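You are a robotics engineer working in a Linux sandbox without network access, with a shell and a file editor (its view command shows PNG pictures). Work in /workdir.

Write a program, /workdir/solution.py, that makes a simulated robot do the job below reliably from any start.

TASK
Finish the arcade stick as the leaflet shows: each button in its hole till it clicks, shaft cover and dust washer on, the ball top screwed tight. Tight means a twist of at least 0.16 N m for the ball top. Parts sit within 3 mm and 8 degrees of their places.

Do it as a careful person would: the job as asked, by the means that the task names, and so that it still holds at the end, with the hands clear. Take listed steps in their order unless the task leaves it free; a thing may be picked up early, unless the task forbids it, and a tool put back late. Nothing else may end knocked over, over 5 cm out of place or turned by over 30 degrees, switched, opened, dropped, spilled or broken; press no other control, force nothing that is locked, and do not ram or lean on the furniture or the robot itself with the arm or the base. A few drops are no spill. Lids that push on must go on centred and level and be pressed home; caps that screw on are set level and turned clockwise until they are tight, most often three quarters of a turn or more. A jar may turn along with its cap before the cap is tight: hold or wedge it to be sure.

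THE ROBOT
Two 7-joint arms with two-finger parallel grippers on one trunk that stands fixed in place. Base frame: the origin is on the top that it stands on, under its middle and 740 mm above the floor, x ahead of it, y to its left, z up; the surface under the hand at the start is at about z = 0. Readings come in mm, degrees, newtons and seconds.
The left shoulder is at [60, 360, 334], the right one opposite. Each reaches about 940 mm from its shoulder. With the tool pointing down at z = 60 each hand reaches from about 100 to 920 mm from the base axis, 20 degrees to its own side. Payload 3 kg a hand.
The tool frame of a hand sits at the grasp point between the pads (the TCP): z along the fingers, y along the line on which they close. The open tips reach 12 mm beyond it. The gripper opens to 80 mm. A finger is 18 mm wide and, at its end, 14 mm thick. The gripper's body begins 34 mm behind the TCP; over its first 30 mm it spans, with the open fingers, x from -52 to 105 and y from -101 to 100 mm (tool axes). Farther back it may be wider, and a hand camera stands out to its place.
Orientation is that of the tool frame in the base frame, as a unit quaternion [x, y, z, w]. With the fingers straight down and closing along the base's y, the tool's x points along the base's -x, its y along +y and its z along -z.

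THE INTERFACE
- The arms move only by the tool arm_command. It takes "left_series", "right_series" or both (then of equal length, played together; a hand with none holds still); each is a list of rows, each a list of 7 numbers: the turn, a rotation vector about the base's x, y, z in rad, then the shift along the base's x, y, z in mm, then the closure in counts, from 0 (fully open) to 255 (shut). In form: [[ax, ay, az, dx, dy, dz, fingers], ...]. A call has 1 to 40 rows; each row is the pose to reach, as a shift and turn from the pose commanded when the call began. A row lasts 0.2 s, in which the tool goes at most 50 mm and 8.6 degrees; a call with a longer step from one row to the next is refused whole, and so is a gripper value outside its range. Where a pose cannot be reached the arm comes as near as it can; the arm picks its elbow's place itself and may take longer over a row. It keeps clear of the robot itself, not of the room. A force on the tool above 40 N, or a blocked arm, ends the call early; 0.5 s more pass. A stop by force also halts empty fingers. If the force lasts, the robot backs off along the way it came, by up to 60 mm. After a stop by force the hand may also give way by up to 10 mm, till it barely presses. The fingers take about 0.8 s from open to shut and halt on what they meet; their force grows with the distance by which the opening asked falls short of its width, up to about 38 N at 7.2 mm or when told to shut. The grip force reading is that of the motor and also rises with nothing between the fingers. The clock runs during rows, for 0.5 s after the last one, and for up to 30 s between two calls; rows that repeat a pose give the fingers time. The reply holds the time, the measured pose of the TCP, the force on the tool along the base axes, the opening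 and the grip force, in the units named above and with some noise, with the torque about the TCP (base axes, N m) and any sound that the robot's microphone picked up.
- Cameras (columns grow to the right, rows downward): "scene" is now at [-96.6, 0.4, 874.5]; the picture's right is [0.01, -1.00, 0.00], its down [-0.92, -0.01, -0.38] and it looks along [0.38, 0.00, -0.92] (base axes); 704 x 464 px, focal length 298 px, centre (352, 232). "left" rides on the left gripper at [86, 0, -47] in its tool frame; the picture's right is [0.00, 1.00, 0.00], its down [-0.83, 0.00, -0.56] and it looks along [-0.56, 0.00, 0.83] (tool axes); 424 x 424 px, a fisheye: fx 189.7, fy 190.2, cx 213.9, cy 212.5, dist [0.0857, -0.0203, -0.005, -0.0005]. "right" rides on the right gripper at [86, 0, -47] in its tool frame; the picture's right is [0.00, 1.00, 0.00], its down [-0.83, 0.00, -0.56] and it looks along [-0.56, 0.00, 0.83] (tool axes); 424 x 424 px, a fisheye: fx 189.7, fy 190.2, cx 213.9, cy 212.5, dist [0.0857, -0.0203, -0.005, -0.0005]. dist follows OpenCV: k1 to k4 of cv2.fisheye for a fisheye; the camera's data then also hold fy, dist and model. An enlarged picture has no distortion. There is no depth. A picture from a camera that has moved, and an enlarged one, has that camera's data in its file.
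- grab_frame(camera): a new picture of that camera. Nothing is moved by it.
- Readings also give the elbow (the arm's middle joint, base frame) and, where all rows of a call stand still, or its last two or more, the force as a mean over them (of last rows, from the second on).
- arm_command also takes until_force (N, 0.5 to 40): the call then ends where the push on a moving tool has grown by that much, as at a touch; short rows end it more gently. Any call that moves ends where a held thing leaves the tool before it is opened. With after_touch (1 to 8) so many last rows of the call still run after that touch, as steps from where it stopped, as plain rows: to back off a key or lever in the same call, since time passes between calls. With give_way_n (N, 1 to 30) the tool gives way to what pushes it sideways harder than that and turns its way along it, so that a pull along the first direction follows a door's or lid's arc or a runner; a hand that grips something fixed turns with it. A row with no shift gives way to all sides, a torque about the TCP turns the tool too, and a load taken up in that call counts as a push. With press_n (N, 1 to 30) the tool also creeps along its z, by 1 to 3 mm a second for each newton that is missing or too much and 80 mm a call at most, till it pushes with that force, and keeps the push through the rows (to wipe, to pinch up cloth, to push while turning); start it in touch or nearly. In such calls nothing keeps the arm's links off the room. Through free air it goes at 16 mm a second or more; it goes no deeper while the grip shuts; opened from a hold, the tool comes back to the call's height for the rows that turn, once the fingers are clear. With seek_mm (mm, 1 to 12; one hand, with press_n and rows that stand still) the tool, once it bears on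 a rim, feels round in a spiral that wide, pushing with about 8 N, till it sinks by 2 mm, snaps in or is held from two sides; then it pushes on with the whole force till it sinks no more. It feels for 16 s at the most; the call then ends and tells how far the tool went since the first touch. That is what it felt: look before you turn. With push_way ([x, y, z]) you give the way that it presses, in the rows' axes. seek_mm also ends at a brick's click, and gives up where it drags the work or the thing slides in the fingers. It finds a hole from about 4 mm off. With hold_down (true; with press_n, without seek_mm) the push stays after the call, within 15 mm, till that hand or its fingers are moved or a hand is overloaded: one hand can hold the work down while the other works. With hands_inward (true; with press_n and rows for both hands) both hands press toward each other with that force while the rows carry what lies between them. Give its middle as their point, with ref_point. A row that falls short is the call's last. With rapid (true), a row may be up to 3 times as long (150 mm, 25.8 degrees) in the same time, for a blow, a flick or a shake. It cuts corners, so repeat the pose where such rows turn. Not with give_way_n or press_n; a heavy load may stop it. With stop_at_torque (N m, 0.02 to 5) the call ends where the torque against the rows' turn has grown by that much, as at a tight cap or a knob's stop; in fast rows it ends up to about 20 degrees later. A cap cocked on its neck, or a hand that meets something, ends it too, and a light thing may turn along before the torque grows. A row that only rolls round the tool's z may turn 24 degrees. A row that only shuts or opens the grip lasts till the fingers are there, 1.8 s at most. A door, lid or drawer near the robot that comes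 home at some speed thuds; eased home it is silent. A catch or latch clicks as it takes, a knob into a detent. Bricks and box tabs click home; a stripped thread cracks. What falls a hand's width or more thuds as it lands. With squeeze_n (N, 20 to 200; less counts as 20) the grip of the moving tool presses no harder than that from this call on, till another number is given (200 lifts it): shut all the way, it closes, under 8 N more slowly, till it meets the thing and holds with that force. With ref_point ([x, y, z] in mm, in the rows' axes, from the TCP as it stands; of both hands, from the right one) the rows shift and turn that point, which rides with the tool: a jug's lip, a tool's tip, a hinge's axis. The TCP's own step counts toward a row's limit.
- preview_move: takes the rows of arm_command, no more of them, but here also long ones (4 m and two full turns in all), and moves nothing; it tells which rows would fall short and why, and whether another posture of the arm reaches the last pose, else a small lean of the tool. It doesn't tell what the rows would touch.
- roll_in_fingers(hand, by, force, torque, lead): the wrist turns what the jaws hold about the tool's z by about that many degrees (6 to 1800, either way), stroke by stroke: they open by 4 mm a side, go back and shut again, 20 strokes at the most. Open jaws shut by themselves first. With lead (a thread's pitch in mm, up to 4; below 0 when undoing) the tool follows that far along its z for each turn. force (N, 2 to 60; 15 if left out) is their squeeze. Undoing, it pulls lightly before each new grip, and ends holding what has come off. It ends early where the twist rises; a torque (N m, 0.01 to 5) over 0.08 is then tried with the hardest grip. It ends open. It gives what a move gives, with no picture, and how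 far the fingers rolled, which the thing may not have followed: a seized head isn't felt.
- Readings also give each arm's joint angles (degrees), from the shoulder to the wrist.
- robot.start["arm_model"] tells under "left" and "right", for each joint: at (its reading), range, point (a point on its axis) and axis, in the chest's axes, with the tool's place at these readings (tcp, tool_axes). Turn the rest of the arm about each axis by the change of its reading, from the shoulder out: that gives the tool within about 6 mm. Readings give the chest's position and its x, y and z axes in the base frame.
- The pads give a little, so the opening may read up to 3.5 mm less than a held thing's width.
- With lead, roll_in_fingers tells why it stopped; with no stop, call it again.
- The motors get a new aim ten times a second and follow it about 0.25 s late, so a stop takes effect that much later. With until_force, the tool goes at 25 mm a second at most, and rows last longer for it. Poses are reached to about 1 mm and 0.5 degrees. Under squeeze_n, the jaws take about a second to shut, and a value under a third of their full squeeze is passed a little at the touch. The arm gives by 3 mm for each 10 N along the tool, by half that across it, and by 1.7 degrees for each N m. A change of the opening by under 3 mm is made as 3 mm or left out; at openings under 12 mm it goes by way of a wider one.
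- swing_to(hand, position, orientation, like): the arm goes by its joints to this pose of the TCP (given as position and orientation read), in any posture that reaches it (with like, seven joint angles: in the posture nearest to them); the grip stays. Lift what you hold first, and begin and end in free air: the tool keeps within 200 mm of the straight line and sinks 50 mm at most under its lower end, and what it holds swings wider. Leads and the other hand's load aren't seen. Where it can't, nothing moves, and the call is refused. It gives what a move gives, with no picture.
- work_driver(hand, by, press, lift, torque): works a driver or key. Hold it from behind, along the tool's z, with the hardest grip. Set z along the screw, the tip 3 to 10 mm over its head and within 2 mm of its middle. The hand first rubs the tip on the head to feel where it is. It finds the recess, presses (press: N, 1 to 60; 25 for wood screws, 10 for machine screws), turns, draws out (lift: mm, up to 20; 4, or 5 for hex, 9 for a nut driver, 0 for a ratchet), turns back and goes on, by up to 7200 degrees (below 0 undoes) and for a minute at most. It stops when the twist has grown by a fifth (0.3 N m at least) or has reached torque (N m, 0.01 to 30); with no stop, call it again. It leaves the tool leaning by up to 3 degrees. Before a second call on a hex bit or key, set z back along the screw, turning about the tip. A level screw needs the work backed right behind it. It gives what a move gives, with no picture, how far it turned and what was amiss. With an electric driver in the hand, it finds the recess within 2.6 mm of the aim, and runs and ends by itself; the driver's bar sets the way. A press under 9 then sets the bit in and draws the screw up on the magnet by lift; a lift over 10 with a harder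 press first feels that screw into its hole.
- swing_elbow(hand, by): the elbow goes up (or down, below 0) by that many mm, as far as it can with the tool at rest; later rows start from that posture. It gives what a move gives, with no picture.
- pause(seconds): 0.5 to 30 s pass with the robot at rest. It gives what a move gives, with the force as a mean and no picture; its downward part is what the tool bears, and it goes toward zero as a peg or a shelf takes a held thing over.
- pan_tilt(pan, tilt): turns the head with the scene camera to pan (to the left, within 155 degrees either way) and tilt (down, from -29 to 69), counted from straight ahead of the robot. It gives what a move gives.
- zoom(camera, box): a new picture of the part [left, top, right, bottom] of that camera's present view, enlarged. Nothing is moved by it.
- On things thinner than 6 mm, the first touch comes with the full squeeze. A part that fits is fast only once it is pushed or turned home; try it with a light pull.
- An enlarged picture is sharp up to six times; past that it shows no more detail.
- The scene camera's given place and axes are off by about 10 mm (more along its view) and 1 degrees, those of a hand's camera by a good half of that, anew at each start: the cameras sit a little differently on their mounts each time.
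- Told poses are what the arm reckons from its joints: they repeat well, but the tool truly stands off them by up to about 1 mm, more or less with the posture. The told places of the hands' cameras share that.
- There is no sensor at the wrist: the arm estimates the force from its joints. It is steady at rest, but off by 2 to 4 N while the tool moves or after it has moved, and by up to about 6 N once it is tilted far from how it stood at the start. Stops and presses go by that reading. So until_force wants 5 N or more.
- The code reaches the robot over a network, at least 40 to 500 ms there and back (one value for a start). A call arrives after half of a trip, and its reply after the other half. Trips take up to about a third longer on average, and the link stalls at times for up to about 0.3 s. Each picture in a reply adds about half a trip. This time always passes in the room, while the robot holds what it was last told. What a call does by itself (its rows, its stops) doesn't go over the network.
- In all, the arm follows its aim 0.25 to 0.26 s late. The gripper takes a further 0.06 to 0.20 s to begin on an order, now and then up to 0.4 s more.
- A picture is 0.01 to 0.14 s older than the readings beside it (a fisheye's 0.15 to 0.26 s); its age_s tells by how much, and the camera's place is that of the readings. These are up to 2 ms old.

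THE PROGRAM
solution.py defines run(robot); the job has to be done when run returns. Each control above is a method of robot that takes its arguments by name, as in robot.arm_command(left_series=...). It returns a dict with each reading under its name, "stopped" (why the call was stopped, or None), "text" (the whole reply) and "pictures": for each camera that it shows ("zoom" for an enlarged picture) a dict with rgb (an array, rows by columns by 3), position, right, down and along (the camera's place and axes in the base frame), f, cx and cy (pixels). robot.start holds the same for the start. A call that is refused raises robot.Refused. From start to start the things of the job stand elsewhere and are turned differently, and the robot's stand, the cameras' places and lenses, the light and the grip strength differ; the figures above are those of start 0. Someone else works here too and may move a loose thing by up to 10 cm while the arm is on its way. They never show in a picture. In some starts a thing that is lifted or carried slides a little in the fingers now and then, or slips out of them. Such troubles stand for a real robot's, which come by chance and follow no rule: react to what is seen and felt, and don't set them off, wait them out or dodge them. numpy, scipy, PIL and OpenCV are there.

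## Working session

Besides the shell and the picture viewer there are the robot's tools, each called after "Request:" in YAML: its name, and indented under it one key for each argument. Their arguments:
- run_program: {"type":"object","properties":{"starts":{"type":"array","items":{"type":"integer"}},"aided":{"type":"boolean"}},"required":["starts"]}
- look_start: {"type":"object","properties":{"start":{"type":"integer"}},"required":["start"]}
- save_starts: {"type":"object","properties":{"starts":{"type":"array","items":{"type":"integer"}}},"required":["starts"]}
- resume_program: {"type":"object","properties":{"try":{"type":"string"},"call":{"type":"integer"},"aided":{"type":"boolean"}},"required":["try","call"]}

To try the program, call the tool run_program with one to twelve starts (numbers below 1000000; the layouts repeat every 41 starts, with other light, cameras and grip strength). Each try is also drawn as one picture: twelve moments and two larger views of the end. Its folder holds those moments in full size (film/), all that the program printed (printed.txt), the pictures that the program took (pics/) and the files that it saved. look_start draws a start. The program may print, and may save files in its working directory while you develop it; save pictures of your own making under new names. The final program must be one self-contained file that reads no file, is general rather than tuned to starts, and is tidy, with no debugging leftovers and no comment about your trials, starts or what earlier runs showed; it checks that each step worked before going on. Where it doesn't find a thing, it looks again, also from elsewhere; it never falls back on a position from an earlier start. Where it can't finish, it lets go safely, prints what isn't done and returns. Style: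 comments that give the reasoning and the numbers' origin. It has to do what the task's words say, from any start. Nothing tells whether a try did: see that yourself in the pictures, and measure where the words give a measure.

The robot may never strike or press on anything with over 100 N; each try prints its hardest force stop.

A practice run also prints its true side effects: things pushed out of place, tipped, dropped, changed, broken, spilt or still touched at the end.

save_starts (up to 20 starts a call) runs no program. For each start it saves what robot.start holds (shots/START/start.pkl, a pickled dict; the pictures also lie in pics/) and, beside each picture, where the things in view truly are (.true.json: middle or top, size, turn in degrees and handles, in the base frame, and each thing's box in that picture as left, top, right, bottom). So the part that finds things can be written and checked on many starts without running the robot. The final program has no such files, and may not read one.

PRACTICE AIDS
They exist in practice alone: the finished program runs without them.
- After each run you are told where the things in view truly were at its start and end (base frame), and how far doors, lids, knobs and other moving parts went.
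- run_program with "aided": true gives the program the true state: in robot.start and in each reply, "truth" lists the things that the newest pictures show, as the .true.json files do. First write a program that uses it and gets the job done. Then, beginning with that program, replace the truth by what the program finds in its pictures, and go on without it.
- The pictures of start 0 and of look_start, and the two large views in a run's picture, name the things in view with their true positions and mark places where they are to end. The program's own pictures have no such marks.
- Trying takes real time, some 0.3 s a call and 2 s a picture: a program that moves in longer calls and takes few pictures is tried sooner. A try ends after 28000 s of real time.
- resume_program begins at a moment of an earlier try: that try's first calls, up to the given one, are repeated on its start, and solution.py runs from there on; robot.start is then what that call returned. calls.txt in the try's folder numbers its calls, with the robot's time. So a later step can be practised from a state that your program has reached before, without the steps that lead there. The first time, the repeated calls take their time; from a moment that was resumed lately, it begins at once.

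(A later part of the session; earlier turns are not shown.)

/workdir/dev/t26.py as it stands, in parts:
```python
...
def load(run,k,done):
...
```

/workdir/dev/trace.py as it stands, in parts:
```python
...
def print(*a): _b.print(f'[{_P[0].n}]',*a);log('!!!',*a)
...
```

Request:
run_program:
  starts: [31,32,33,34,35,36,37,38,39,40]
  aided: false

```text
start 31: the program ran to its end; ended at 1115 s after 483 calls; force stops 2, the hardest at 40 N; side effects: none; picture: runs/049_start31/film.png
truly, at the start (base frame, mm): arcade stick case middle [237.0, -96.0, 45.0], turned -166.0 degrees; shaft cover middle [354.0, 67.0, 14.0], turned -13.0 degrees; dust washer middle [347.0, 193.0, 23.0], turned -93.0 degrees; large blue button middle [335.0, -284.0, 14.0], turned -174.0 degrees; large yellow button middle [271.0, 104.0, 14.0], turned 13.0 degrees; large red button middle [420.0, -300.0, 14.0], turned -31.0 degrees; large green button middle [389.0, -402.0, 14.0], turned 72.0 degrees; large red button middle [237.0, -272.0, 14.0], turned -16.0 degrees; large blue button middle [278.0, -350.0, 14.0], turned -96.0 degrees; small orange button middle [280.0, 198.0, 14.0], turned -142.0 degrees; ball top middle [158.0, 226.0, 16.0], turned 110.0 degrees; arcade stick leaflet middle [558.0, -37.0, 133.0], turned -90.0 degrees; hard drive middle [408.0, 267.0, 54.0], turned -90.0 degrees; hard drive middle [408.0, 305.0, 54.0], turned -90.0 degrees; peg board middle [368.0, 170.0, 13.0], turned -93.0 degrees; hard drive middle [408.0, 343.0, 54.0], turned -90.0 degrees
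truly, at the end (base frame, mm): arcade stick case middle [237.0, -96.0, 45.0], turned -166.0 degrees; shaft cover middle [311.0, -70.0, 66.0], turned -20.0 degrees; dust washer middle [310.0, -69.0, 53.0], turned -18.0 degrees; large blue button middle [229.0, -111.0, 47.0], turned -173.0 degrees; large yellow button middle [195.0, -131.0, 47.0], turned 13.0 degrees; large red button middle [159.0, -138.0, 47.0], turned -30.0 degrees; large green button middle [223.0, -72.0, 47.0], turned 131.0 degrees; large red button middle [188.0, -93.0, 47.0], turned -14.0 degrees; large blue button middle [150.0, -100.0, 47.0], turned -97.0 degrees; small orange button middle [273.0, -147.0, 47.0], turned 6.0 degrees; ball top middle [311.0, -70.0, 97.0], turned 178.0 degrees; server frame middle [320.0, 585.0, 25.0], turned -90.0 degrees; drive spacer middle [465.0, 585.0, 10.0], turned -90.0 degrees; game server leaflet middle [618.0, 585.0, 133.0], turned -90.0 degrees; card holder middle [340.0, 847.0, 11.0], turned -90.0 degrees
Setback: no red button is at [159. 227.]
The arcade stick is finished.

start 32: the program ran to its end; ended at 883 s after 441 calls; force stops 0; side effects: none; picture: runs/049_start32/film.png
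truly, at the start (base frame, mm): arcade stick case middle [320.0, 35.0, 45.0], turned -90.0 degrees; shaft cover middle [468.0, 286.0, 14.0], turned 96.0 degrees; dust washer middle [273.0, 262.0, 23.0], turned -90.0 degrees; large blue button middle [244.0, -179.0, 14.0], turned -90.0 degrees; large yellow button middle [179.0, 101.0, 14.0], turned 100.0 degrees; large red button middle [428.0, -287.0, 14.0], turned 30.0 degrees; large green button middle [466.0, -169.0, 14.0], turned -86.0 degrees; large red button middle [452.0, -25.0, 14.0], turned -29.0 degrees; large blue button middle [164.0, -217.0, 14.0], turned -38.0 degrees; small orange button middle [166.0, -56.0, 14.0], turned -128.0 degrees; ball top middle [187.0, 160.0, 16.0], turned -43.0 degrees; arcade stick leaflet middle [616.0, 17.0, 133.0], turned -90.0 degrees; hard drive middle [408.0, 367.0, 54.0], turned -90.0 degrees; hard drive middle [408.0, 405.0, 54.0], turned -90.0 degrees; hard drive middle [408.0, 443.0, 54.0], turned -90.0 degrees; antenna middle [334.0, 361.0, 47.0], turned -90.0 degrees
truly, at the end (base frame, mm): arcade stick case middle [320.0, 35.0, 45.0], turned -90.0 degrees; shaft cover middle [311.0, 113.0, 66.0], turned 98.0 degrees; dust washer middle [311.0, 113.0, 53.0], turned -90.0 degrees; large blue button middle [303.0, -51.0, 47.0], turned -91.0 degrees; large yellow button middle [344.0, -14.0, 47.0], turned 101.0 degrees; large red button middle [342.0, -51.0, 47.0], turned 30.0 degrees; large green button middle [293.0, 27.0, 47.0], turned -74.0 degrees; large red button middle [305.0, -12.0, 47.0], turned -7.0 degrees; large blue button middle [332.0, 23.0, 47.0], turned -38.0 degrees; small orange button middle [377.0, 57.0, 47.0], turned -127.0 degrees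; ball top middle [311.0, 113.0, 97.0], turned -100.0 degrees; server frame middle [320.0, 685.0, 25.0], turned -90.0 degrees; hard drive middle [408.0, 481.0, 54.0], turned -90.0 degrees; thumb nut middle [334.0, 481.0, 26.0], turned -90.0 degrees; drive spacer middle [465.0, 685.0, 10.0], turned -90.0 degrees; hard drive middle [408.0, 443.0, 54.0], turned -90.0 degrees
Setback: the part slipped from the fingers
The arcade stick is finished.

start 33: the program ran to its end; ended at 1018 s after 439 calls; force stops 0; side effects: none; picture: runs/049_start33/film.png
truly, at the start (base frame, mm): arcade stick case middle [270.0, 35.0, 45.0], turned -90.0 degrees; shaft cover middle [392.0, 130.0, 14.0], turned 30.0 degrees; dust washer middle [252.0, 296.0, 23.0], turned -98.0 degrees; large blue button middle [373.0, -151.0, 14.0], turned 80.0 degrees; large yellow button middle [108.0, 73.0, 14.0], turned -73.0 degrees; large red button middle [404.0, -305.0, 14.0], turned -4.0 degrees; large green button middle [256.0, -152.0, 14.0], turned 108.0 degrees; large red button middle [393.0, -44.0, 14.0], turned -149.0 degrees; large blue button middle [302.0, -241.0, 14.0], turned 132.0 degrees; small orange button middle [128.0, 214.0, 14.0], turned 56.0 degrees; ball top middle [418.0, 259.0, 16.0], turned 48.0 degrees; arcade stick leaflet middle [541.0, 5.0, 133.0], turned -88.0 degrees; hard drive middle [358.0, 367.0, 54.0], turned -90.0 degrees; hard drive middle [358.0, 405.0, 54.0], turned -90.0 degrees; hard drive middle [358.0, 443.0, 54.0], turned -90.0 degrees; hard drive middle [358.0, 481.0, 54.0], turned -90.0 degrees
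truly, at the end (base frame, mm): arcade stick case middle [269.0, 35.0, 45.0], turned -90.0 degrees; shaft cover middle [261.0, 113.0, 66.0], turned 44.0 degrees; dust washer middle [260.0, 114.0, 53.0], turned -98.0 degrees; large blue button middle [281.0, 23.0, 47.0], turned 96.0 degrees; large yellow button middle [294.0, -14.0, 47.0], turned -73.0 degrees; large red button middle [292.0, -51.0, 47.0], turned -5.0 degrees; large green button middle [242.0, 27.0, 47.0], turned 108.0 degrees; large red button middle [255.0, -12.0, 47.0], turned -151.0 degrees; large blue button middle [253.0, -51.0, 47.0], turned 137.0 degrees; small orange button middle [327.0, 58.0, 47.0], turned 56.0 degrees; ball top middle [261.0, 113.0, 97.0], turned 162.0 degrees; hard drive middle [358.0, 481.0, 54.0], turned -90.0 degrees; server frame middle [270.0, 685.0, 25.0], turned -90.0 degrees; game server leaflet middle [568.0, 685.0, 133.0], turned -90.0 degrees; drive spacer middle [415.0, 685.0, 10.0], turned -90.0 degrees; thumb nut middle [284.0, 481.0, 26.0], turned -90.0 degrees
The arcade stick is finished.

start 34: the program ran to its end; ended at 1151 s after 539 calls; force stops 2, the hardest at 40 N; side effects: none; picture: runs/049_start34/film.png
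truly, at the start (base frame, mm): arcade stick case middle [275.0, -30.0, 45.0], turned -175.0 degrees; shaft cover middle [272.0, -155.0, 14.0], turned 179.0 degrees; dust washer middle [334.0, 170.0, 23.0], turned -87.0 degrees; large blue button middle [224.0, -387.0, 14.0], turned 60.0 degrees; large yellow button middle [263.0, 140.0, 14.0], turned 20.0 degrees; large red button middle [465.0, -349.0, 14.0], turned -15.0 degrees; large green button middle [458.0, -241.0, 14.0], turned 63.0 degrees; large red button middle [199.0, -244.0, 14.0], turned 100.0 degrees; large blue button middle [367.0, -176.0, 14.0], turned -110.0 degrees; small orange button middle [461.0, 134.0, 14.0], turned 14.0 degrees; ball top middle [464.0, 190.0, 16.0], turned 155.0 degrees; arcade stick leaflet middle [608.0, -67.0, 133.0], turned -86.0 degrees; hard drive middle [408.0, 267.0, 54.0], turned -90.0 degrees; hard drive middle [408.0, 305.0, 54.0], turned -90.0 degrees; hard drive middle [408.0, 343.0, 54.0], turned -90.0 degrees; hard drive middle [408.0, 381.0, 54.0], turned -90.0 degrees
truly, at the end (base frame, mm): arcade stick case middle [275.0, -30.0, 45.0], turned -175.0 degrees; shaft cover middle [352.0, -15.0, 66.0], turned 160.0 degrees; dust washer middle [352.0, -16.0, 53.0], turned -87.0 degrees; large blue button middle [188.0, -21.0, 47.0], turned 93.0 degrees; large yellow button middle [228.0, -58.0, 47.0], turned 20.0 degrees; large red button middle [191.0, -60.0, 47.0], turned 44.0 degrees; large green button middle [264.0, -4.0, 47.0], turned 78.0 degrees; large red button middle [227.0, -19.0, 47.0], turned 100.0 degrees; large blue button middle [264.0, -43.0, 47.0], turned -114.0 degrees; small orange button middle [302.0, -86.0, 47.0], turned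 21.0 degrees; ball top middle [352.0, -15.0, 97.0], turned -17.0 degrees; server frame middle [320.0, 585.0, 25.0], turned -90.0 degrees; drive spacer middle [465.0, 585.0, 10.0], turned -90.0 degrees; game server leaflet middle [618.0, 585.0, 133.0], turned -90.0 degrees; card holder middle [340.0, 847.0, 11.0], turned -90.0 degrees
Setback: no red button is at [462. 189.]
The arcade stick is finished.

start 35: the program ran to its end; ended at 1028 s after 499 calls; force stops 1, the hardest at 40 N; side effects: none; picture: runs/049_start35/film.png
truly, at the start (base frame, mm): arcade stick case middle [296.0, -62.0, 45.0], turned -87.0 degrees; shaft cover middle [429.0, -85.0, 14.0], turned 130.0 degrees; dust washer middle [329.0, 177.0, 23.0], turned -93.0 degrees; large blue button middle [446.0, -185.0, 14.0], turned 117.0 degrees; large yellow button middle [169.0, 127.0, 14.0], turned 61.0 degrees; large red button middle [192.0, -256.0, 14.0], turned 47.0 degrees; large green button middle [275.0, -363.0, 14.0], turned 2.0 degrees; large red button middle [449.0, -259.0, 14.0], turned -169.0 degrees; large blue button middle [73.0, -78.0, 14.0], turned -18.0 degrees; small orange button middle [236.0, 175.0, 14.0], turned -132.0 degrees; ball top middle [560.0, 139.0, 16.0], turned -32.0 degrees; hard drive middle [408.0, 267.0, 54.0], turned -90.0 degrees; hard drive middle [408.0, 305.0, 54.0], turned -90.0 degrees; arcade stick leaflet middle [598.0, -123.0, 133.0], turned -93.0 degrees; hard drive middle [408.0, 343.0, 54.0], turned -90.0 degrees; hard drive middle [408.0, 381.0, 54.0], turned -90.0 degrees
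truly, at the end (base frame, mm): arcade stick case middle [235.0, -46.0, 45.0], turned -85.0 degrees; shaft cover middle [220.0, 31.0, 66.0], turned 162.0 degrees; dust washer middle [219.0, 31.0, 53.0], turned -92.0 degrees; large blue button middle [226.0, -133.0, 47.0], turned 103.0 degrees; large yellow button middle [263.0, -93.0, 47.0], turned 47.0 degrees; large red button middle [224.0, -94.0, 47.0], turned 48.0 degrees; large green button middle [209.0, -56.0, 47.0], turned 1.0 degrees; large red button middle [265.0, -130.0, 47.0], turned -168.0 degrees; large blue button middle [248.0, -57.0, 47.0], turned 90.0 degrees; small orange button middle [291.0, -19.0, 47.0], turned -132.0 degrees; ball top middle [220.0, 31.0, 97.0], turned 44.0 degrees; server frame middle [320.0, 585.0, 25.0], turned -90.0 degrees; drive spacer middle [465.0, 585.0, 10.0], turned -90.0 degrees; game server leaflet middle [618.0, 585.0, 133.0], turned -90.0 degrees; card holder middle [340.0, 847.0, 11.0], turned -90.0 degrees
Setback: the views of the case disagree
The arcade stick is finished.

start 36: the program ran to its end; ended at 1146 s after 488 calls; force stops 0; side effects: none; picture: runs/049_start36/film.png
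truly, at the start (base frame, mm): arcade stick case middle [339.0, 19.0, 45.0], turned -81.0 degrees; dust washer middle [343.0, 259.0, 23.0], turned -83.0 degrees; large blue button middle [188.0, -173.0, 14.0], turned 155.0 degrees; large yellow button middle [147.0, 190.0, 14.0], turned 114.0 degrees; large red button middle [301.0, -246.0, 14.0], turned 104.0 degrees; large green button middle [115.0, 10.0, 14.0], turned 30.0 degrees; large red button middle [233.0, 219.0, 14.0], turned 91.0 degrees; large blue button middle [423.0, -176.0, 14.0], turned 158.0 degrees; small orange button middle [455.0, 209.0, 14.0], turned 88.0 degrees; ball top middle [52.0, 157.0, 16.0], turned -98.0 degrees; hard drive middle [408.0, 367.0, 54.0], turned -90.0 degrees; hard drive middle [408.0, 405.0, 54.0], turned -90.0 degrees; hard drive middle [408.0, 443.0, 54.0], turned -90.0 degrees; hard drive middle [408.0, 481.0, 54.0], turned -90.0 degrees; antenna middle [334.0, 361.0, 47.0], turned -90.0 degrees; antenna middle [334.0, 399.0, 47.0], turned -90.0 degrees
truly, at the end (base frame, mm): arcade stick case middle [339.0, 19.0, 45.0], turned -80.0 degrees; shaft cover middle [318.0, 95.0, 66.0], turned 79.0 degrees; dust washer middle [319.0, 95.0, 53.0], turned -83.0 degrees; large blue button middle [336.0, -69.0, 47.0], turned 155.0 degrees; large yellow button middle [371.0, -25.0, 47.0], turned 115.0 degrees; large red button middle [375.0, -62.0, 47.0], turned 105.0 degrees; large green button middle [313.0, 7.0, 47.0], turned 29.0 degrees; large red button middle [332.0, -30.0, 47.0], turned 91.0 degrees; large blue button middle [353.0, 9.0, 47.0], turned 173.0 degrees; small orange button middle [392.0, 50.0, 47.0], turned 89.0 degrees; ball top middle [318.0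, 95.0, 97.0], turned -15.0 degrees; server frame middle [320.0, 685.0, 25.0], turned -90.0 degrees; hard drive middle [408.0, 481.0, 54.0], turned -90.0 degrees; thumb nut middle [334.0, 481.0, 26.0], turned -90.0 degrees; drive spacer middle [465.0, 685.0, 10.0], turned -90.0 degrees; hard drive middle [408.0, 443.0, 54.0], turned -90.0 degrees
Setback: no red button is at [ 52. 154.]
Setback: no red button is at [61. 95.]
Setback: no red button is at [61. 95.]
The arcade stick is finished.

start 37: the program ran to its end; ended at 1297 s after 532 calls; force stops 0; side effects: none; picture: runs/049_start37/film.png
truly, at the start (base frame, mm): arcade stick case middle [350.0, 22.0, 45.0], turned -87.0 degrees; shaft cover middle [149.0, 70.0, 14.0], turned 1.0 degrees; dust washer middle [389.0, 290.0, 23.0], turned -85.0 degrees; large blue button middle [215.0, -160.0, 14.0], turned 99.0 degrees; large yellow button middle [94.0, 124.0, 14.0], turned 100.0 degrees; large red button middle [404.0, -195.0, 14.0], turned 135.0 degrees; large green button middle [405.0, -278.0, 14.0], turned -55.0 degrees; large red button middle [274.0, -280.0, 14.0], turned -102.0 degrees; large blue button middle [339.0, -199.0, 14.0], turned 45.0 degrees; small orange button middle [149.0, 233.0, 14.0], turned 145.0 degrees; ball top middle [449.0, 150.0, 16.0], turned 9.0 degrees; hard drive middle [408.0, 367.0, 54.0], turned -90.0 degrees; arcade stick leaflet middle [608.0, 30.0, 133.0], turned -91.0 degrees; hard drive middle [408.0, 405.0, 54.0], turned -90.0 degrees; hard drive middle [408.0, 443.0, 54.0], turned -90.0 degrees; antenna middle [334.0, 361.0, 47.0], turned -90.0 degrees
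truly, at the end (base frame, mm): arcade stick case middle [350.0, 22.0, 45.0], turned -87.0 degrees; shaft cover middle [337.0, 100.0, 66.0], turned -13.0 degrees; dust washer middle [338.0, 100.0, 53.0], turned -85.0 degrees; large blue button middle [337.0, -64.0, 47.0], turned 103.0 degrees; large yellow button middle [376.0, -25.0, 47.0], turned 100.0 degrees; large red button middle [376.0, -62.0, 47.0], turned 136.0 degrees; large green button middle [323.0, 13.0, 47.0], turned -55.0 degrees; large red button middle [337.0, -25.0, 47.0], turned -102.0 degrees; large blue button middle [362.0, 11.0, 47.0], turned 47.0 degrees; small orange button middle [407.0, 47.0, 47.0], turned 145.0 degrees; ball top middle [338.0, 100.0, 97.0], turned -128.0 degrees; server frame middle [320.0, 685.0, 25.0], turned -90.0 degrees; hard drive middle [408.0, 481.0, 54.0], turned -90.0 degrees; thumb nut middle [334.0, 481.0, 26.0], turned -90.0 degrees; drive spacer middle [465.0, 685.0, 10.0], turned -90.0 degrees; hard drive middle [408.0, 443.0, 54.0], turned -90.0 degrees
The arcade stick is finished.

start 38: the program ran to its end; ended at 1098 s after 459 calls; force stops 1, the hardest at 40 N; side effects: none; picture: runs/049_start38/film.png
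truly, at the start (base frame, mm): arcade stick case middle [325.0, 1.0, 45.0], turned -14.0 degrees; shaft cover middle [466.0, 263.0, 14.0], turned -130.0 degrees; dust washer middle [312.0, 262.0, 23.0], turned -91.0 degrees; large blue button middle [391.0, -291.0, 14.0], turned -96.0 degrees; large yellow button middle [211.0, 284.0, 14.0], turned -82.0 degrees; large red button middle [293.0, -164.0, 14.0], turned 95.0 degrees; large green button middle [321.0, -267.0, 14.0], turned -19.0 degrees; large red button middle [125.0, -136.0, 14.0], turned 77.0 degrees; large blue button middle [469.0, -164.0, 14.0], turned -139.0 degrees; small orange button middle [426.0, 167.0, 14.0], turned -42.0 degrees; ball top middle [135.0, 198.0, 16.0], turned -9.0 degrees; hard drive middle [408.0, 367.0, 54.0], turned -90.0 degrees; hard drive middle [408.0, 405.0, 54.0], turned -90.0 degrees; arcade stick leaflet middle [609.0, 100.0, 133.0], turned -89.0 degrees; hard drive middle [408.0, 443.0, 54.0], turned -90.0 degrees; antenna middle [334.0, 361.0, 47.0], turned -90.0 degrees
truly, at the end (base frame, mm): arcade stick case middle [325.0, 1.0, 45.0], turned -14.0 degrees; shaft cover middle [247.0, 12.0, 66.0], turned 125.0 degrees; dust washer middle [247.0, 13.0, 53.0], turned -91.0 degrees; large blue button middle [404.0, -37.0, 47.0], turned -96.0 degrees; large yellow button middle [378.0, 12.0, 47.0], turned -68.0 degrees; large red button middle [367.0, -25.0, 47.0], turned 95.0 degrees; large green button middle [326.0, -27.0, 47.0], turned -17.0 degrees; large red button middle [414.0, 1.0, 47.0], turned 76.0 degrees; large blue button middle [340.0, 10.0, 47.0], turned -138.0 degrees; small orange button middle [318.0, 63.0, 47.0], turned -42.0 degrees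; ball top middle [247.0, 12.0, 97.0], turned -134.0 degrees; server frame middle [320.0, 685.0, 25.0], turned -90.0 degrees; hard drive middle [408.0, 481.0, 54.0], turned -90.0 degrees; thumb nut middle [334.0, 481.0, 26.0], turned -90.0 degrees; drive spacer middle [465.0, 685.0, 10.0], turned -90.0 degrees; hard drive middle [408.0, 443.0, 54.0], turned -90.0 degrees
Setback: no red button is at [135. 197.]
Setback: the green button is not between the fingers
The arcade stick is finished.

start 39: the program ran to its end; ended at 982 s after 477 calls; force stops 0; side effects: none; picture: runs/049_start39/film.png
truly, at the start (base frame, mm): arcade stick case middle [320.0, 35.0, 45.0], turned -90.0 degrees; shaft cover middle [451.0, 104.0, 14.0], turned -79.0 degrees; dust washer middle [336.0, 264.0, 23.0], turned -82.0 degrees; large blue button middle [156.0, -31.0, 14.0], turned 92.0 degrees; large yellow button middle [261.0, 232.0, 14.0], turned -120.0 degrees; large red button middle [287.0, -160.0, 14.0], turned 119.0 degrees; large green button middle [124.0, -202.0, 14.0], turned 87.0 degrees; large red button middle [378.0, -226.0, 14.0], turned -153.0 degrees; large blue button middle [94.0, -10.0, 14.0], turned 28.0 degrees; small orange button middle [146.0, 183.0, 14.0], turned -95.0 degrees; ball top middle [388.0, 250.0, 26.0], turned -82.0 degrees; hard drive middle [408.0, 481.0, 54.0], turned -90.0 degrees; hard drive middle [408.0, 443.0, 54.0], turned -90.0 degrees; hard drive middle [408.0, 405.0, 54.0], turned -90.0 degrees; arcade stick leaflet middle [600.0, -55.0, 133.0], turned -85.0 degrees; hard drive middle [408.0, 367.0, 54.0], turned -90.0 degrees
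truly, at the end (base frame, mm): arcade stick case middle [320.0, 36.0, 45.0], turned -90.0 degrees; shaft cover middle [312.0, 114.0, 66.0], turned -78.0 degrees; dust washer middle [312.0, 114.0, 53.0], turned -82.0 degrees; large blue button middle [332.0, 24.0, 47.0], turned 92.0 degrees; large yellow button middle [344.0, -13.0, 47.0], turned -119.0 degrees; large red button middle [305.0, -11.0, 47.0], turned 123.0 degrees; large green button middle [293.0, 28.0, 47.0], turned 52.0 degrees; large red button middle [342.0, -50.0, 47.0], turned -152.0 degrees; large blue button middle [303.0, -50.0, 47.0], turned -106.0 degrees; small orange button middle [378.0, 58.0, 47.0], turned -95.0 degrees; ball top middle [311.0, 114.0, 97.0], turned -120.0 degrees; server frame middle [320.0, 685.0, 25.0], turned -90.0 degrees; hard drive middle [408.0, 481.0, 54.0], turned -90.0 degrees; thumb nut middle [334.0, 481.0, 26.0], turned -90.0 degrees; drive spacer middle [465.0, 685.0, 10.0], turned -90.0 degrees; hard drive middle [408.0, 443.0, 54.0], turned -90.0 degrees
The arcade stick is finished.

start 40: the program ran to its end; ended at 889 s after 456 calls; force stops 0; side effects: none; picture: runs/049_start40/film.png
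truly, at the start (base frame, mm): arcade stick case middle [243.0, -20.0, 45.0], turned 4.0 degrees; shaft cover middle [205.0, 198.0, 14.0], turned -108.0 degrees; dust washer middle [277.0, 183.0, 23.0], turned -80.0 degrees; large blue button middle [359.0, -262.0, 14.0], turned -70.0 degrees; large yellow button middle [120.0, 118.0, 14.0], turned -141.0 degrees; large red button middle [353.0, -375.0, 14.0], turned -123.0 degrees; large green button middle [438.0, -241.0, 14.0], turned 75.0 degrees; large red button middle [177.0, -201.0, 14.0], turned -121.0 degrees; large blue button middle [334.0, -160.0, 14.0], turned -143.0 degrees; small orange button middle [430.0, 86.0, 14.0], turned -122.0 degrees; ball top middle [437.0, -152.0, 16.0], turned -34.0 degrees; arcade stick leaflet middle [585.0, -53.0, 133.0], turned -92.0 degrees; hard drive middle [408.0, 267.0, 54.0], turned -90.0 degrees; hard drive middle [408.0, 305.0, 54.0], turned -90.0 degrees; hard drive middle [408.0, 343.0, 54.0], turned -90.0 degrees; hard drive middle [408.0, 381.0, 54.0], turned -90.0 degrees
truly, at the end (base frame, mm): arcade stick case middle [242.0, -18.0, 45.0], turned 3.0 degrees; shaft cover middle [165.0, -30.0, 66.0], turned -17.0 degrees; dust washer middle [165.0, -30.0, 53.0], turned -79.0 degrees; large blue button middle [329.0, -30.0, 47.0], turned -68.0 degrees; large yellow button middle [290.0, 9.0, 47.0], turned -141.0 degrees; large red button middle [290.0, -30.0, 47.0], turned -123.0 degrees; large green button middle [251.0, -45.0, 47.0], turned 75.0 degrees; large red button middle [327.0, 9.0, 47.0], turned -120.0 degrees; large blue button middle [253.0, -5.0, 47.0], turned -147.0 degrees; small orange button middle [217.0, 39.0, 47.0], turned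 -92.0 degrees; ball top middle [165.0, -30.0, 97.0], turned -103.0 degrees; server frame middle [320.0, 585.0, 25.0], turned -90.0 degrees; drive spacer middle [465.0, 585.0, 10.0], turned -90.0 degrees; game server leaflet middle [618.0, 585.0, 133.0], turned -90.0 degrees; card holder middle [340.0, 847.0, 11.0], turned -90.0 degrees
Setback: the blue button is not between the fingers
The arcade stick is finished.
```

```bash
cd /workdir; ls runs/049_start31; ls runs/049_start31/film | head -20; head -12 runs/049_start31/calls.txt | cut -c1-260; echo; grep -n -i -E "roll_in" runs/049_start31/calls.txt | cut -c1-400; for s in 31 32 33 34 35 36 37 38 39 40; do echo -n "$s: "; grep -c -i -E "snap|click" runs/049_start$s/calls.txt | tr '\n' ' '; grep -c -i "thud" runs/049_start$s/calls.txt | tr '\n' ' '; grep -c -i "rose to the torque" runs/049_start$s/calls.txt; done
```

```text
calls.txt
film
film.png
pics
printed.txt
solution.py
00_0s.png
01_38s.png
02_72s.png
03_109s.png
04_163s.png
05_231s.png
06_365s.png
07_508s.png
08_662s.png
09_775s.png
10_908s.png
11_1115s.png
1 1.7 s arm_command
2 4.0 s arm_command
3 8.0 s arm_command
4 10.4 s swing_to
5 12.5 s arm_command
6 13.9 s arm_command
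7 17.0 s arm_command
8 17.4 s zoom
9 22.9 s swing_to
10 23.3 s preview_move
11 25.6 s arm_command
12 27.1 s arm_command

469:469 968.6 s roll_in_fingers
471:471 1010.1 s roll_in_fingers
473:473 1060.9 s roll_in_fingers
475:475 1099.0 s roll_in_fingers
31: 0 0 0
32: 0 0 0
33: 0 0 0
34: 0 0 0
35: 0 0 0
36: 0 0 0
37: 0 0 0
38: 0 0 0
39: 0 0 0
40: 0 0 0
```

View /workdir/runs/049_start32/film.png

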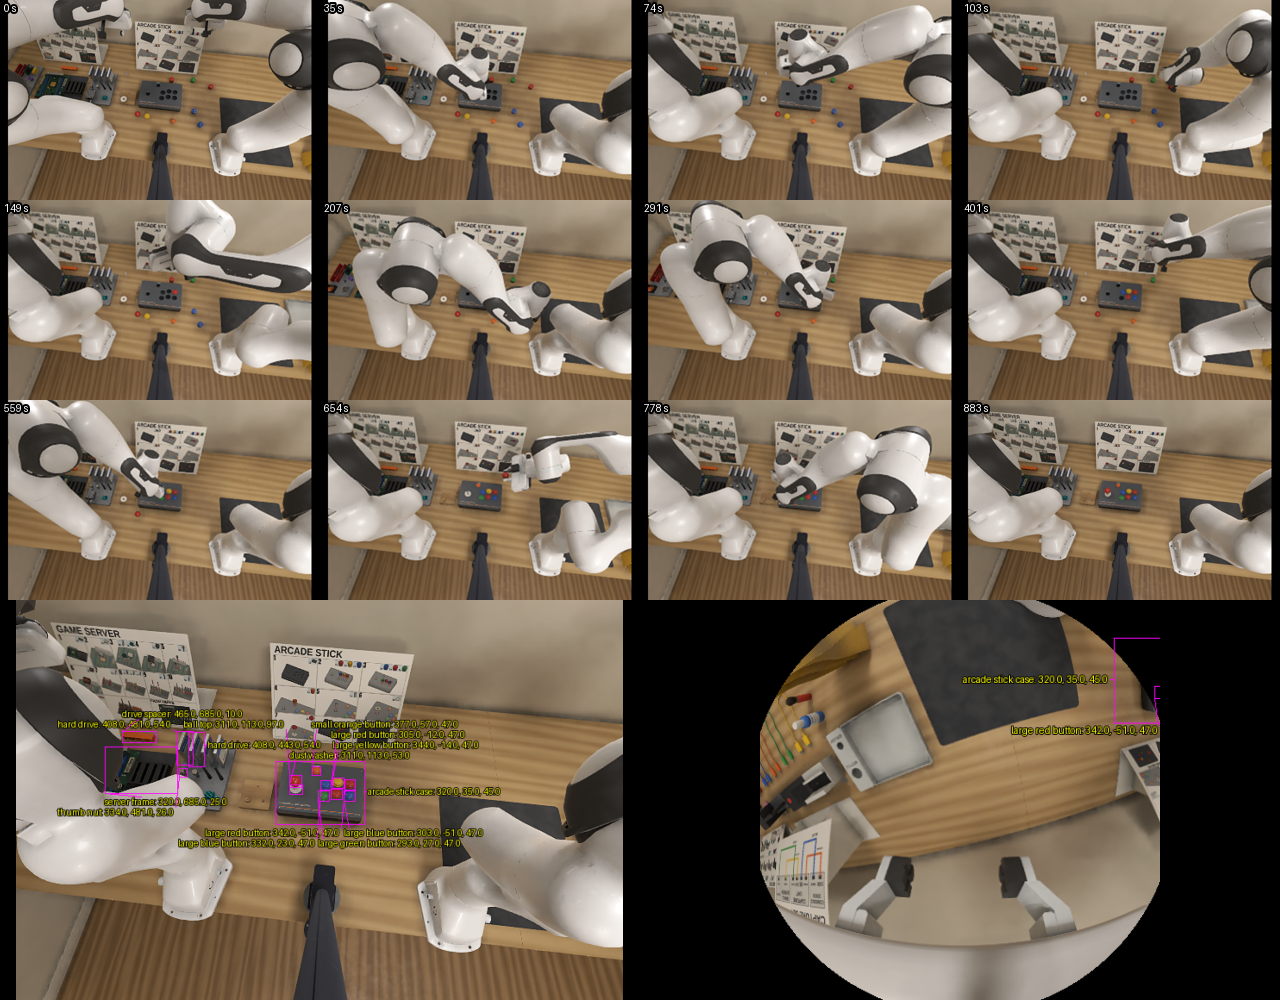

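```bash
cd /workdir; ls runs/049_start31/pics | tail -8; ls runs/049_start31/pics | wc -l; python3 - <<'E'
import glob, json, os
from PIL import Image, ImageDraw
import numpy as np
tiles=[]
for s in range(31,41):
    fs=sorted(glob.glob(f'runs/049_start{s}/pics/*.png'))
    f=fs[-2]
    im=Image.open(f).convert('RGB').resize((380,380))
    ImageDraw.Draw(im).text((4,4),f'{s} {os.path.basename(f)}',fill='yellow')
    tiles.append(im)
W=Image.new('RGB',(380*5,380*2))
for k,t in enumerate(tiles): W.paste(t,(380*(k%5),380*(k//5)))
W.save('/tmp/final_ends.png')
tiles=[]
for s in range(31,41):
    f=sorted(glob.glob(f'runs/049_start{s}/film/*.png'))[-1]
    im=Image.open(f).convert('RGB'); print(s, im.size)
    w,h=im.size
    im=im.crop((int(w*.33),int(h*.02),int(w*.72),int(h*.68))).resize((380,424),Image.LANCZOS)
    ImageDraw.Draw(im).text((4,4),f'{s}',fill='yellow')
    tiles.append(im)
W=Image.new('RGB',(380*5,424*2))
for k,t in enumerate(tiles): W.paste(t,(380*(k%5),424*(k//5)))
W.save('/tmp/final_scene.png')

# true end places, from the run's report: case (x, y, yaw); then red, red, yellow, blue, blue, green, orange, cover, washer, ball
R={31:((237,-96,-166),dict(red=[(159,-138),(188,-93)],yellow=[(195,-131)],blue=[(229,-111),(150,-100)],green=[(223,-72)],orange=[(273,-147)],stick=[(311,-70),(310,-69),(311,-70)])),
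32:((320,35,-90),dict(red=[(342,-51),(305,-12)],yellow=[(344,-14)],blue=[(303,-51),(332,23)],green=[(293,27)],orange=[(377,57)],stick=[(311,113)]*3)),
33:((269,35,-90),dict(red=[(292,-51),(255,-12)],yellow=[(294,-14)],blue=[(281,23),(253,-51)],green=[(242,27)],orange=[(327,58)],stick=[(261,113),(260,114),(261,113)])),
34:((275,-30,-175),dict(red=[(191,-60),(227,-19)],yellow=[(228,-58)],blue=[(188,-21),(264,-43)],green=[(264,-4)],orange=[(302,-86)],stick=[(352,-15),(352,-16),(352,-15)])),
35:((235,-46,-85),dict(red=[(224,-94),(265,-130)],yellow=[(263,-93)],blue=[(226,-133),(248,-57)],green=[(209,-56)],orange=[(291,-19)],stick=[(220,31),(219,31),(220,31)])),
36:((339,19,-80),dict(red=[(375,-62),(332,-30)],yellow=[(371,-25)],blue=[(336,-69),(353,9)],green=[(313,7)],orange=[(392,50)],stick=[(318,95),(319,95),(318,95)])),
37:((350,22,-87),dict(red=[(376,-62),(337,-25)],yellow=[(376,-25)],blue=[(337,-64),(362,11)],green=[(323,13)],orange=[(407,47)],stick=[(337,100),(338,100),(338,100)])),
38:((325,1,-14),dict(red=[(367,-25),(414,1)],yellow=[(378,12)],blue=[(404,-37),(340,10)],green=[(326,-27)],orange=[(318,63)],stick=[(247,12),(247,13),(247,12)])),
39:((320,36,-90),dict(red=[(305,-11),(342,-50)],yellow=[(344,-13)],blue=[(332,24),(303,-50)],green=[(293,28)],orange=[(378,58)],stick=[(312,114),(312,114),(311,114)])),
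40:((242,-18,3),dict(red=[(290,-30),(327,9)],yellow=[(290,9)],blue=[(329,-30),(253,-5)],green=[(251,-45)],orange=[(217,39)],stick=[(165,-30)]*3))}
seats=dict(red=[(86,22),(47,-15)],yellow=[(49,24)],blue=[(12,12),(86,-17)],green=[(8,-27)],orange=[(-22,58)],stick=[(-78,-8)])
for s,((x,y,a),P) in R.items():
    a=np.radians(a); Rm=np.array([[np.cos(a),-np.sin(a)],[np.sin(a),np.cos(a)]])
    worst=max(min(np.linalg.norm((np.array(p)-[x,y])@Rm-q) for q in seats[c]) for c in P for p in P[c])
    print(s,'worst offset from its seat (figures rounded to 1 mm, 1 deg): %.1f'%worst)
E
```

```text
520_zoom.json
520_zoom.png
521_zoom.json
521_zoom.png
534_zoom.json
534_zoom.png
535_zoom.json
535_zoom.png
158
31 (640, 400)
32 (640, 400)
33 (640, 400)
34 (640, 400)
35 (640, 400)
36 (640, 400)
37 (640, 400)
38 (640, 400)
39 (640, 400)
40 (640, 400)
31 worst offset from its seat (figures rounded to 1 mm, 1 deg): 0.9
32 worst offset from its seat (figures rounded to 1 mm, 1 deg): 1.0
33 worst offset from its seat (figures rounded to 1 mm, 1 deg): 1.4
34 worst offset from its seat (figures rounded to 1 mm, 1 deg): 0.8
35 worst offset from its seat (figures rounded to 1 mm, 1 deg): 1.2
36 worst offset from its seat (figures rounded to 1 mm, 1 deg): 1.5
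37 worst offset from its seat (figures rounded to 1 mm, 1 deg): 1.1
38 worst offset from its seat (figures rounded to 1 mm, 1 deg): 1.0
39 worst offset from its seat (figures rounded to 1 mm, 1 deg): 1.0
40 worst offset from its seat (figures rounded to 1 mm, 1 deg): 0.6
```

View /tmp/final_ends.png

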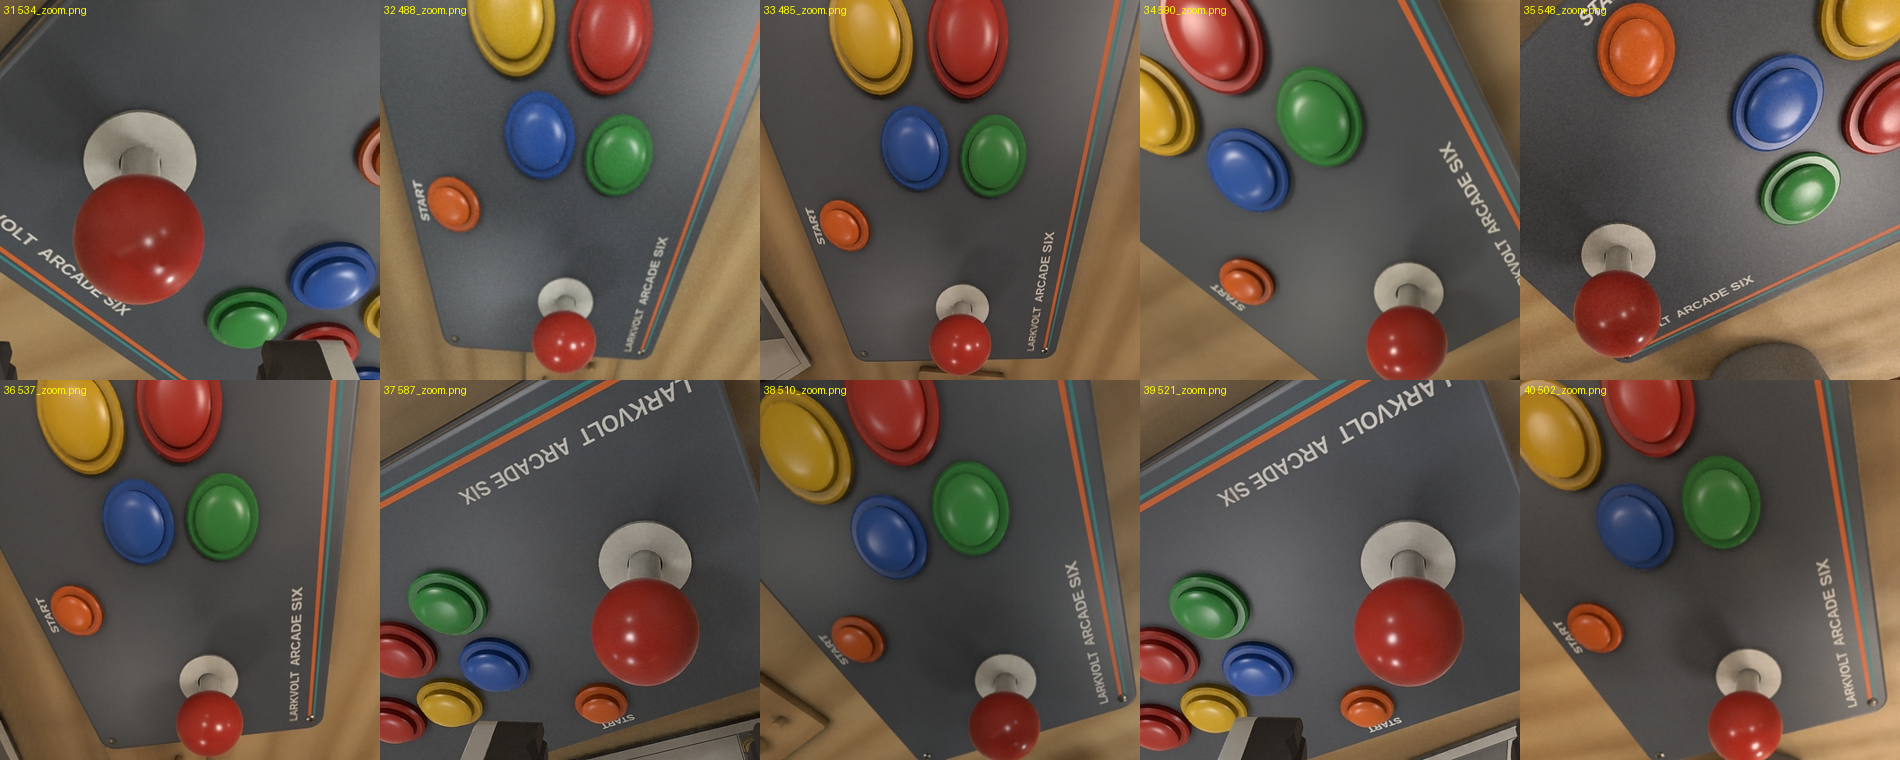

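View /tmp/final_scene.png

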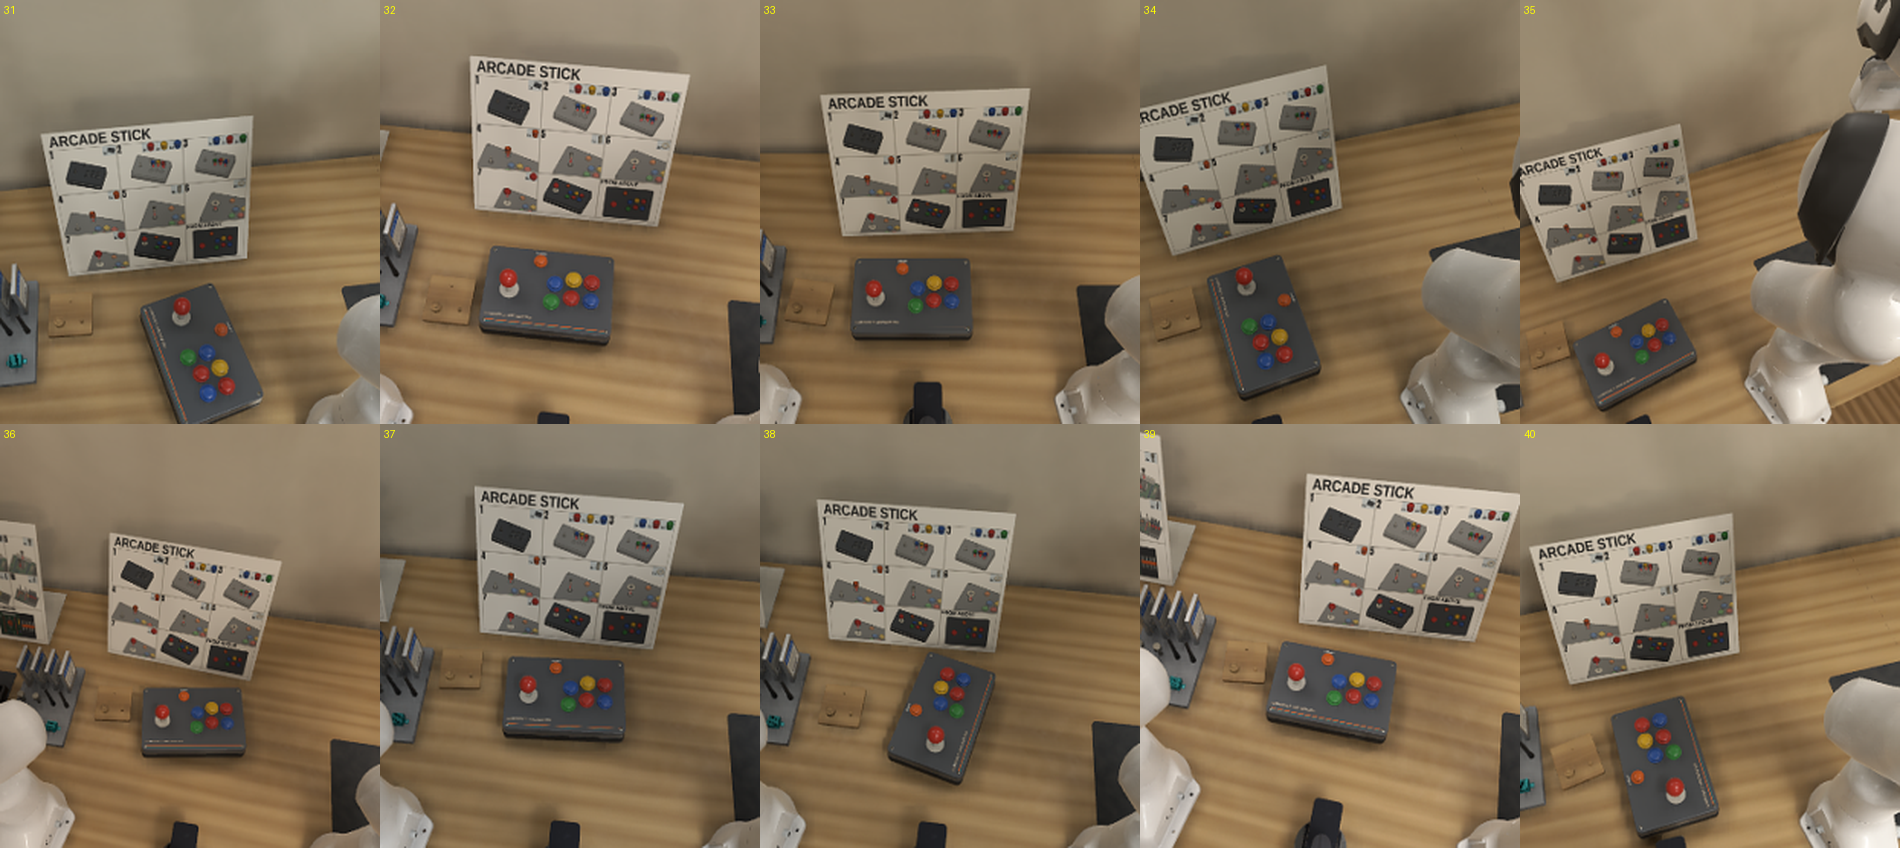

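```bash
cd /workdir; python3 - <<'E'
import glob, json, os
from PIL import Image, ImageDraw
def sheet(run, n, out, skip=0):
    fs=sorted(glob.glob(f'runs/{run}/pics/*_zoom.png'))[skip:skip+n]
    W=Image.new('RGB',(300*6,260*((n+5)//6)))
    for k,f in enumerate(fs):
        im=Image.open(f).convert('RGB'); im.thumbnail((300,260))
        j=json.load(open(f[:-4]+'.json'))
        ImageDraw.Draw(im).text((4,4),os.path.basename(f)+' z=%d'%j['position'][2],fill='yellow')
        W.paste(im,(300*(k%6),260*(k//6)))
    W.save(out)
sheet('049_start35',12,'/tmp/s35.png')
# start 32: only the scene camera's surveys
fs=[f for f in sorted(glob.glob('runs/049_start32/pics/*_zoom.png')) if json.load(open(f[:-4]+'.json'))['position'][2]>700]
print(len(fs))
W=Image.new('RGB',(380*5,250*((len(fs)+4)//5)))
for k,f in enumerate(fs):
    im=Image.open(f).convert('RGB'); im.thumbnail((380,250))
    ImageDraw.Draw(im).text((4,4),os.path.basename(f),fill='yellow')
    W.paste(im,(380*(k%5),250*(k//5)))
W.save('/tmp/s32.png')
E
cmp solution.py runs/049_start31/solution.py && echo "solution.py is the version that ran"
```

```text
14
solution.py is the version that ran
```

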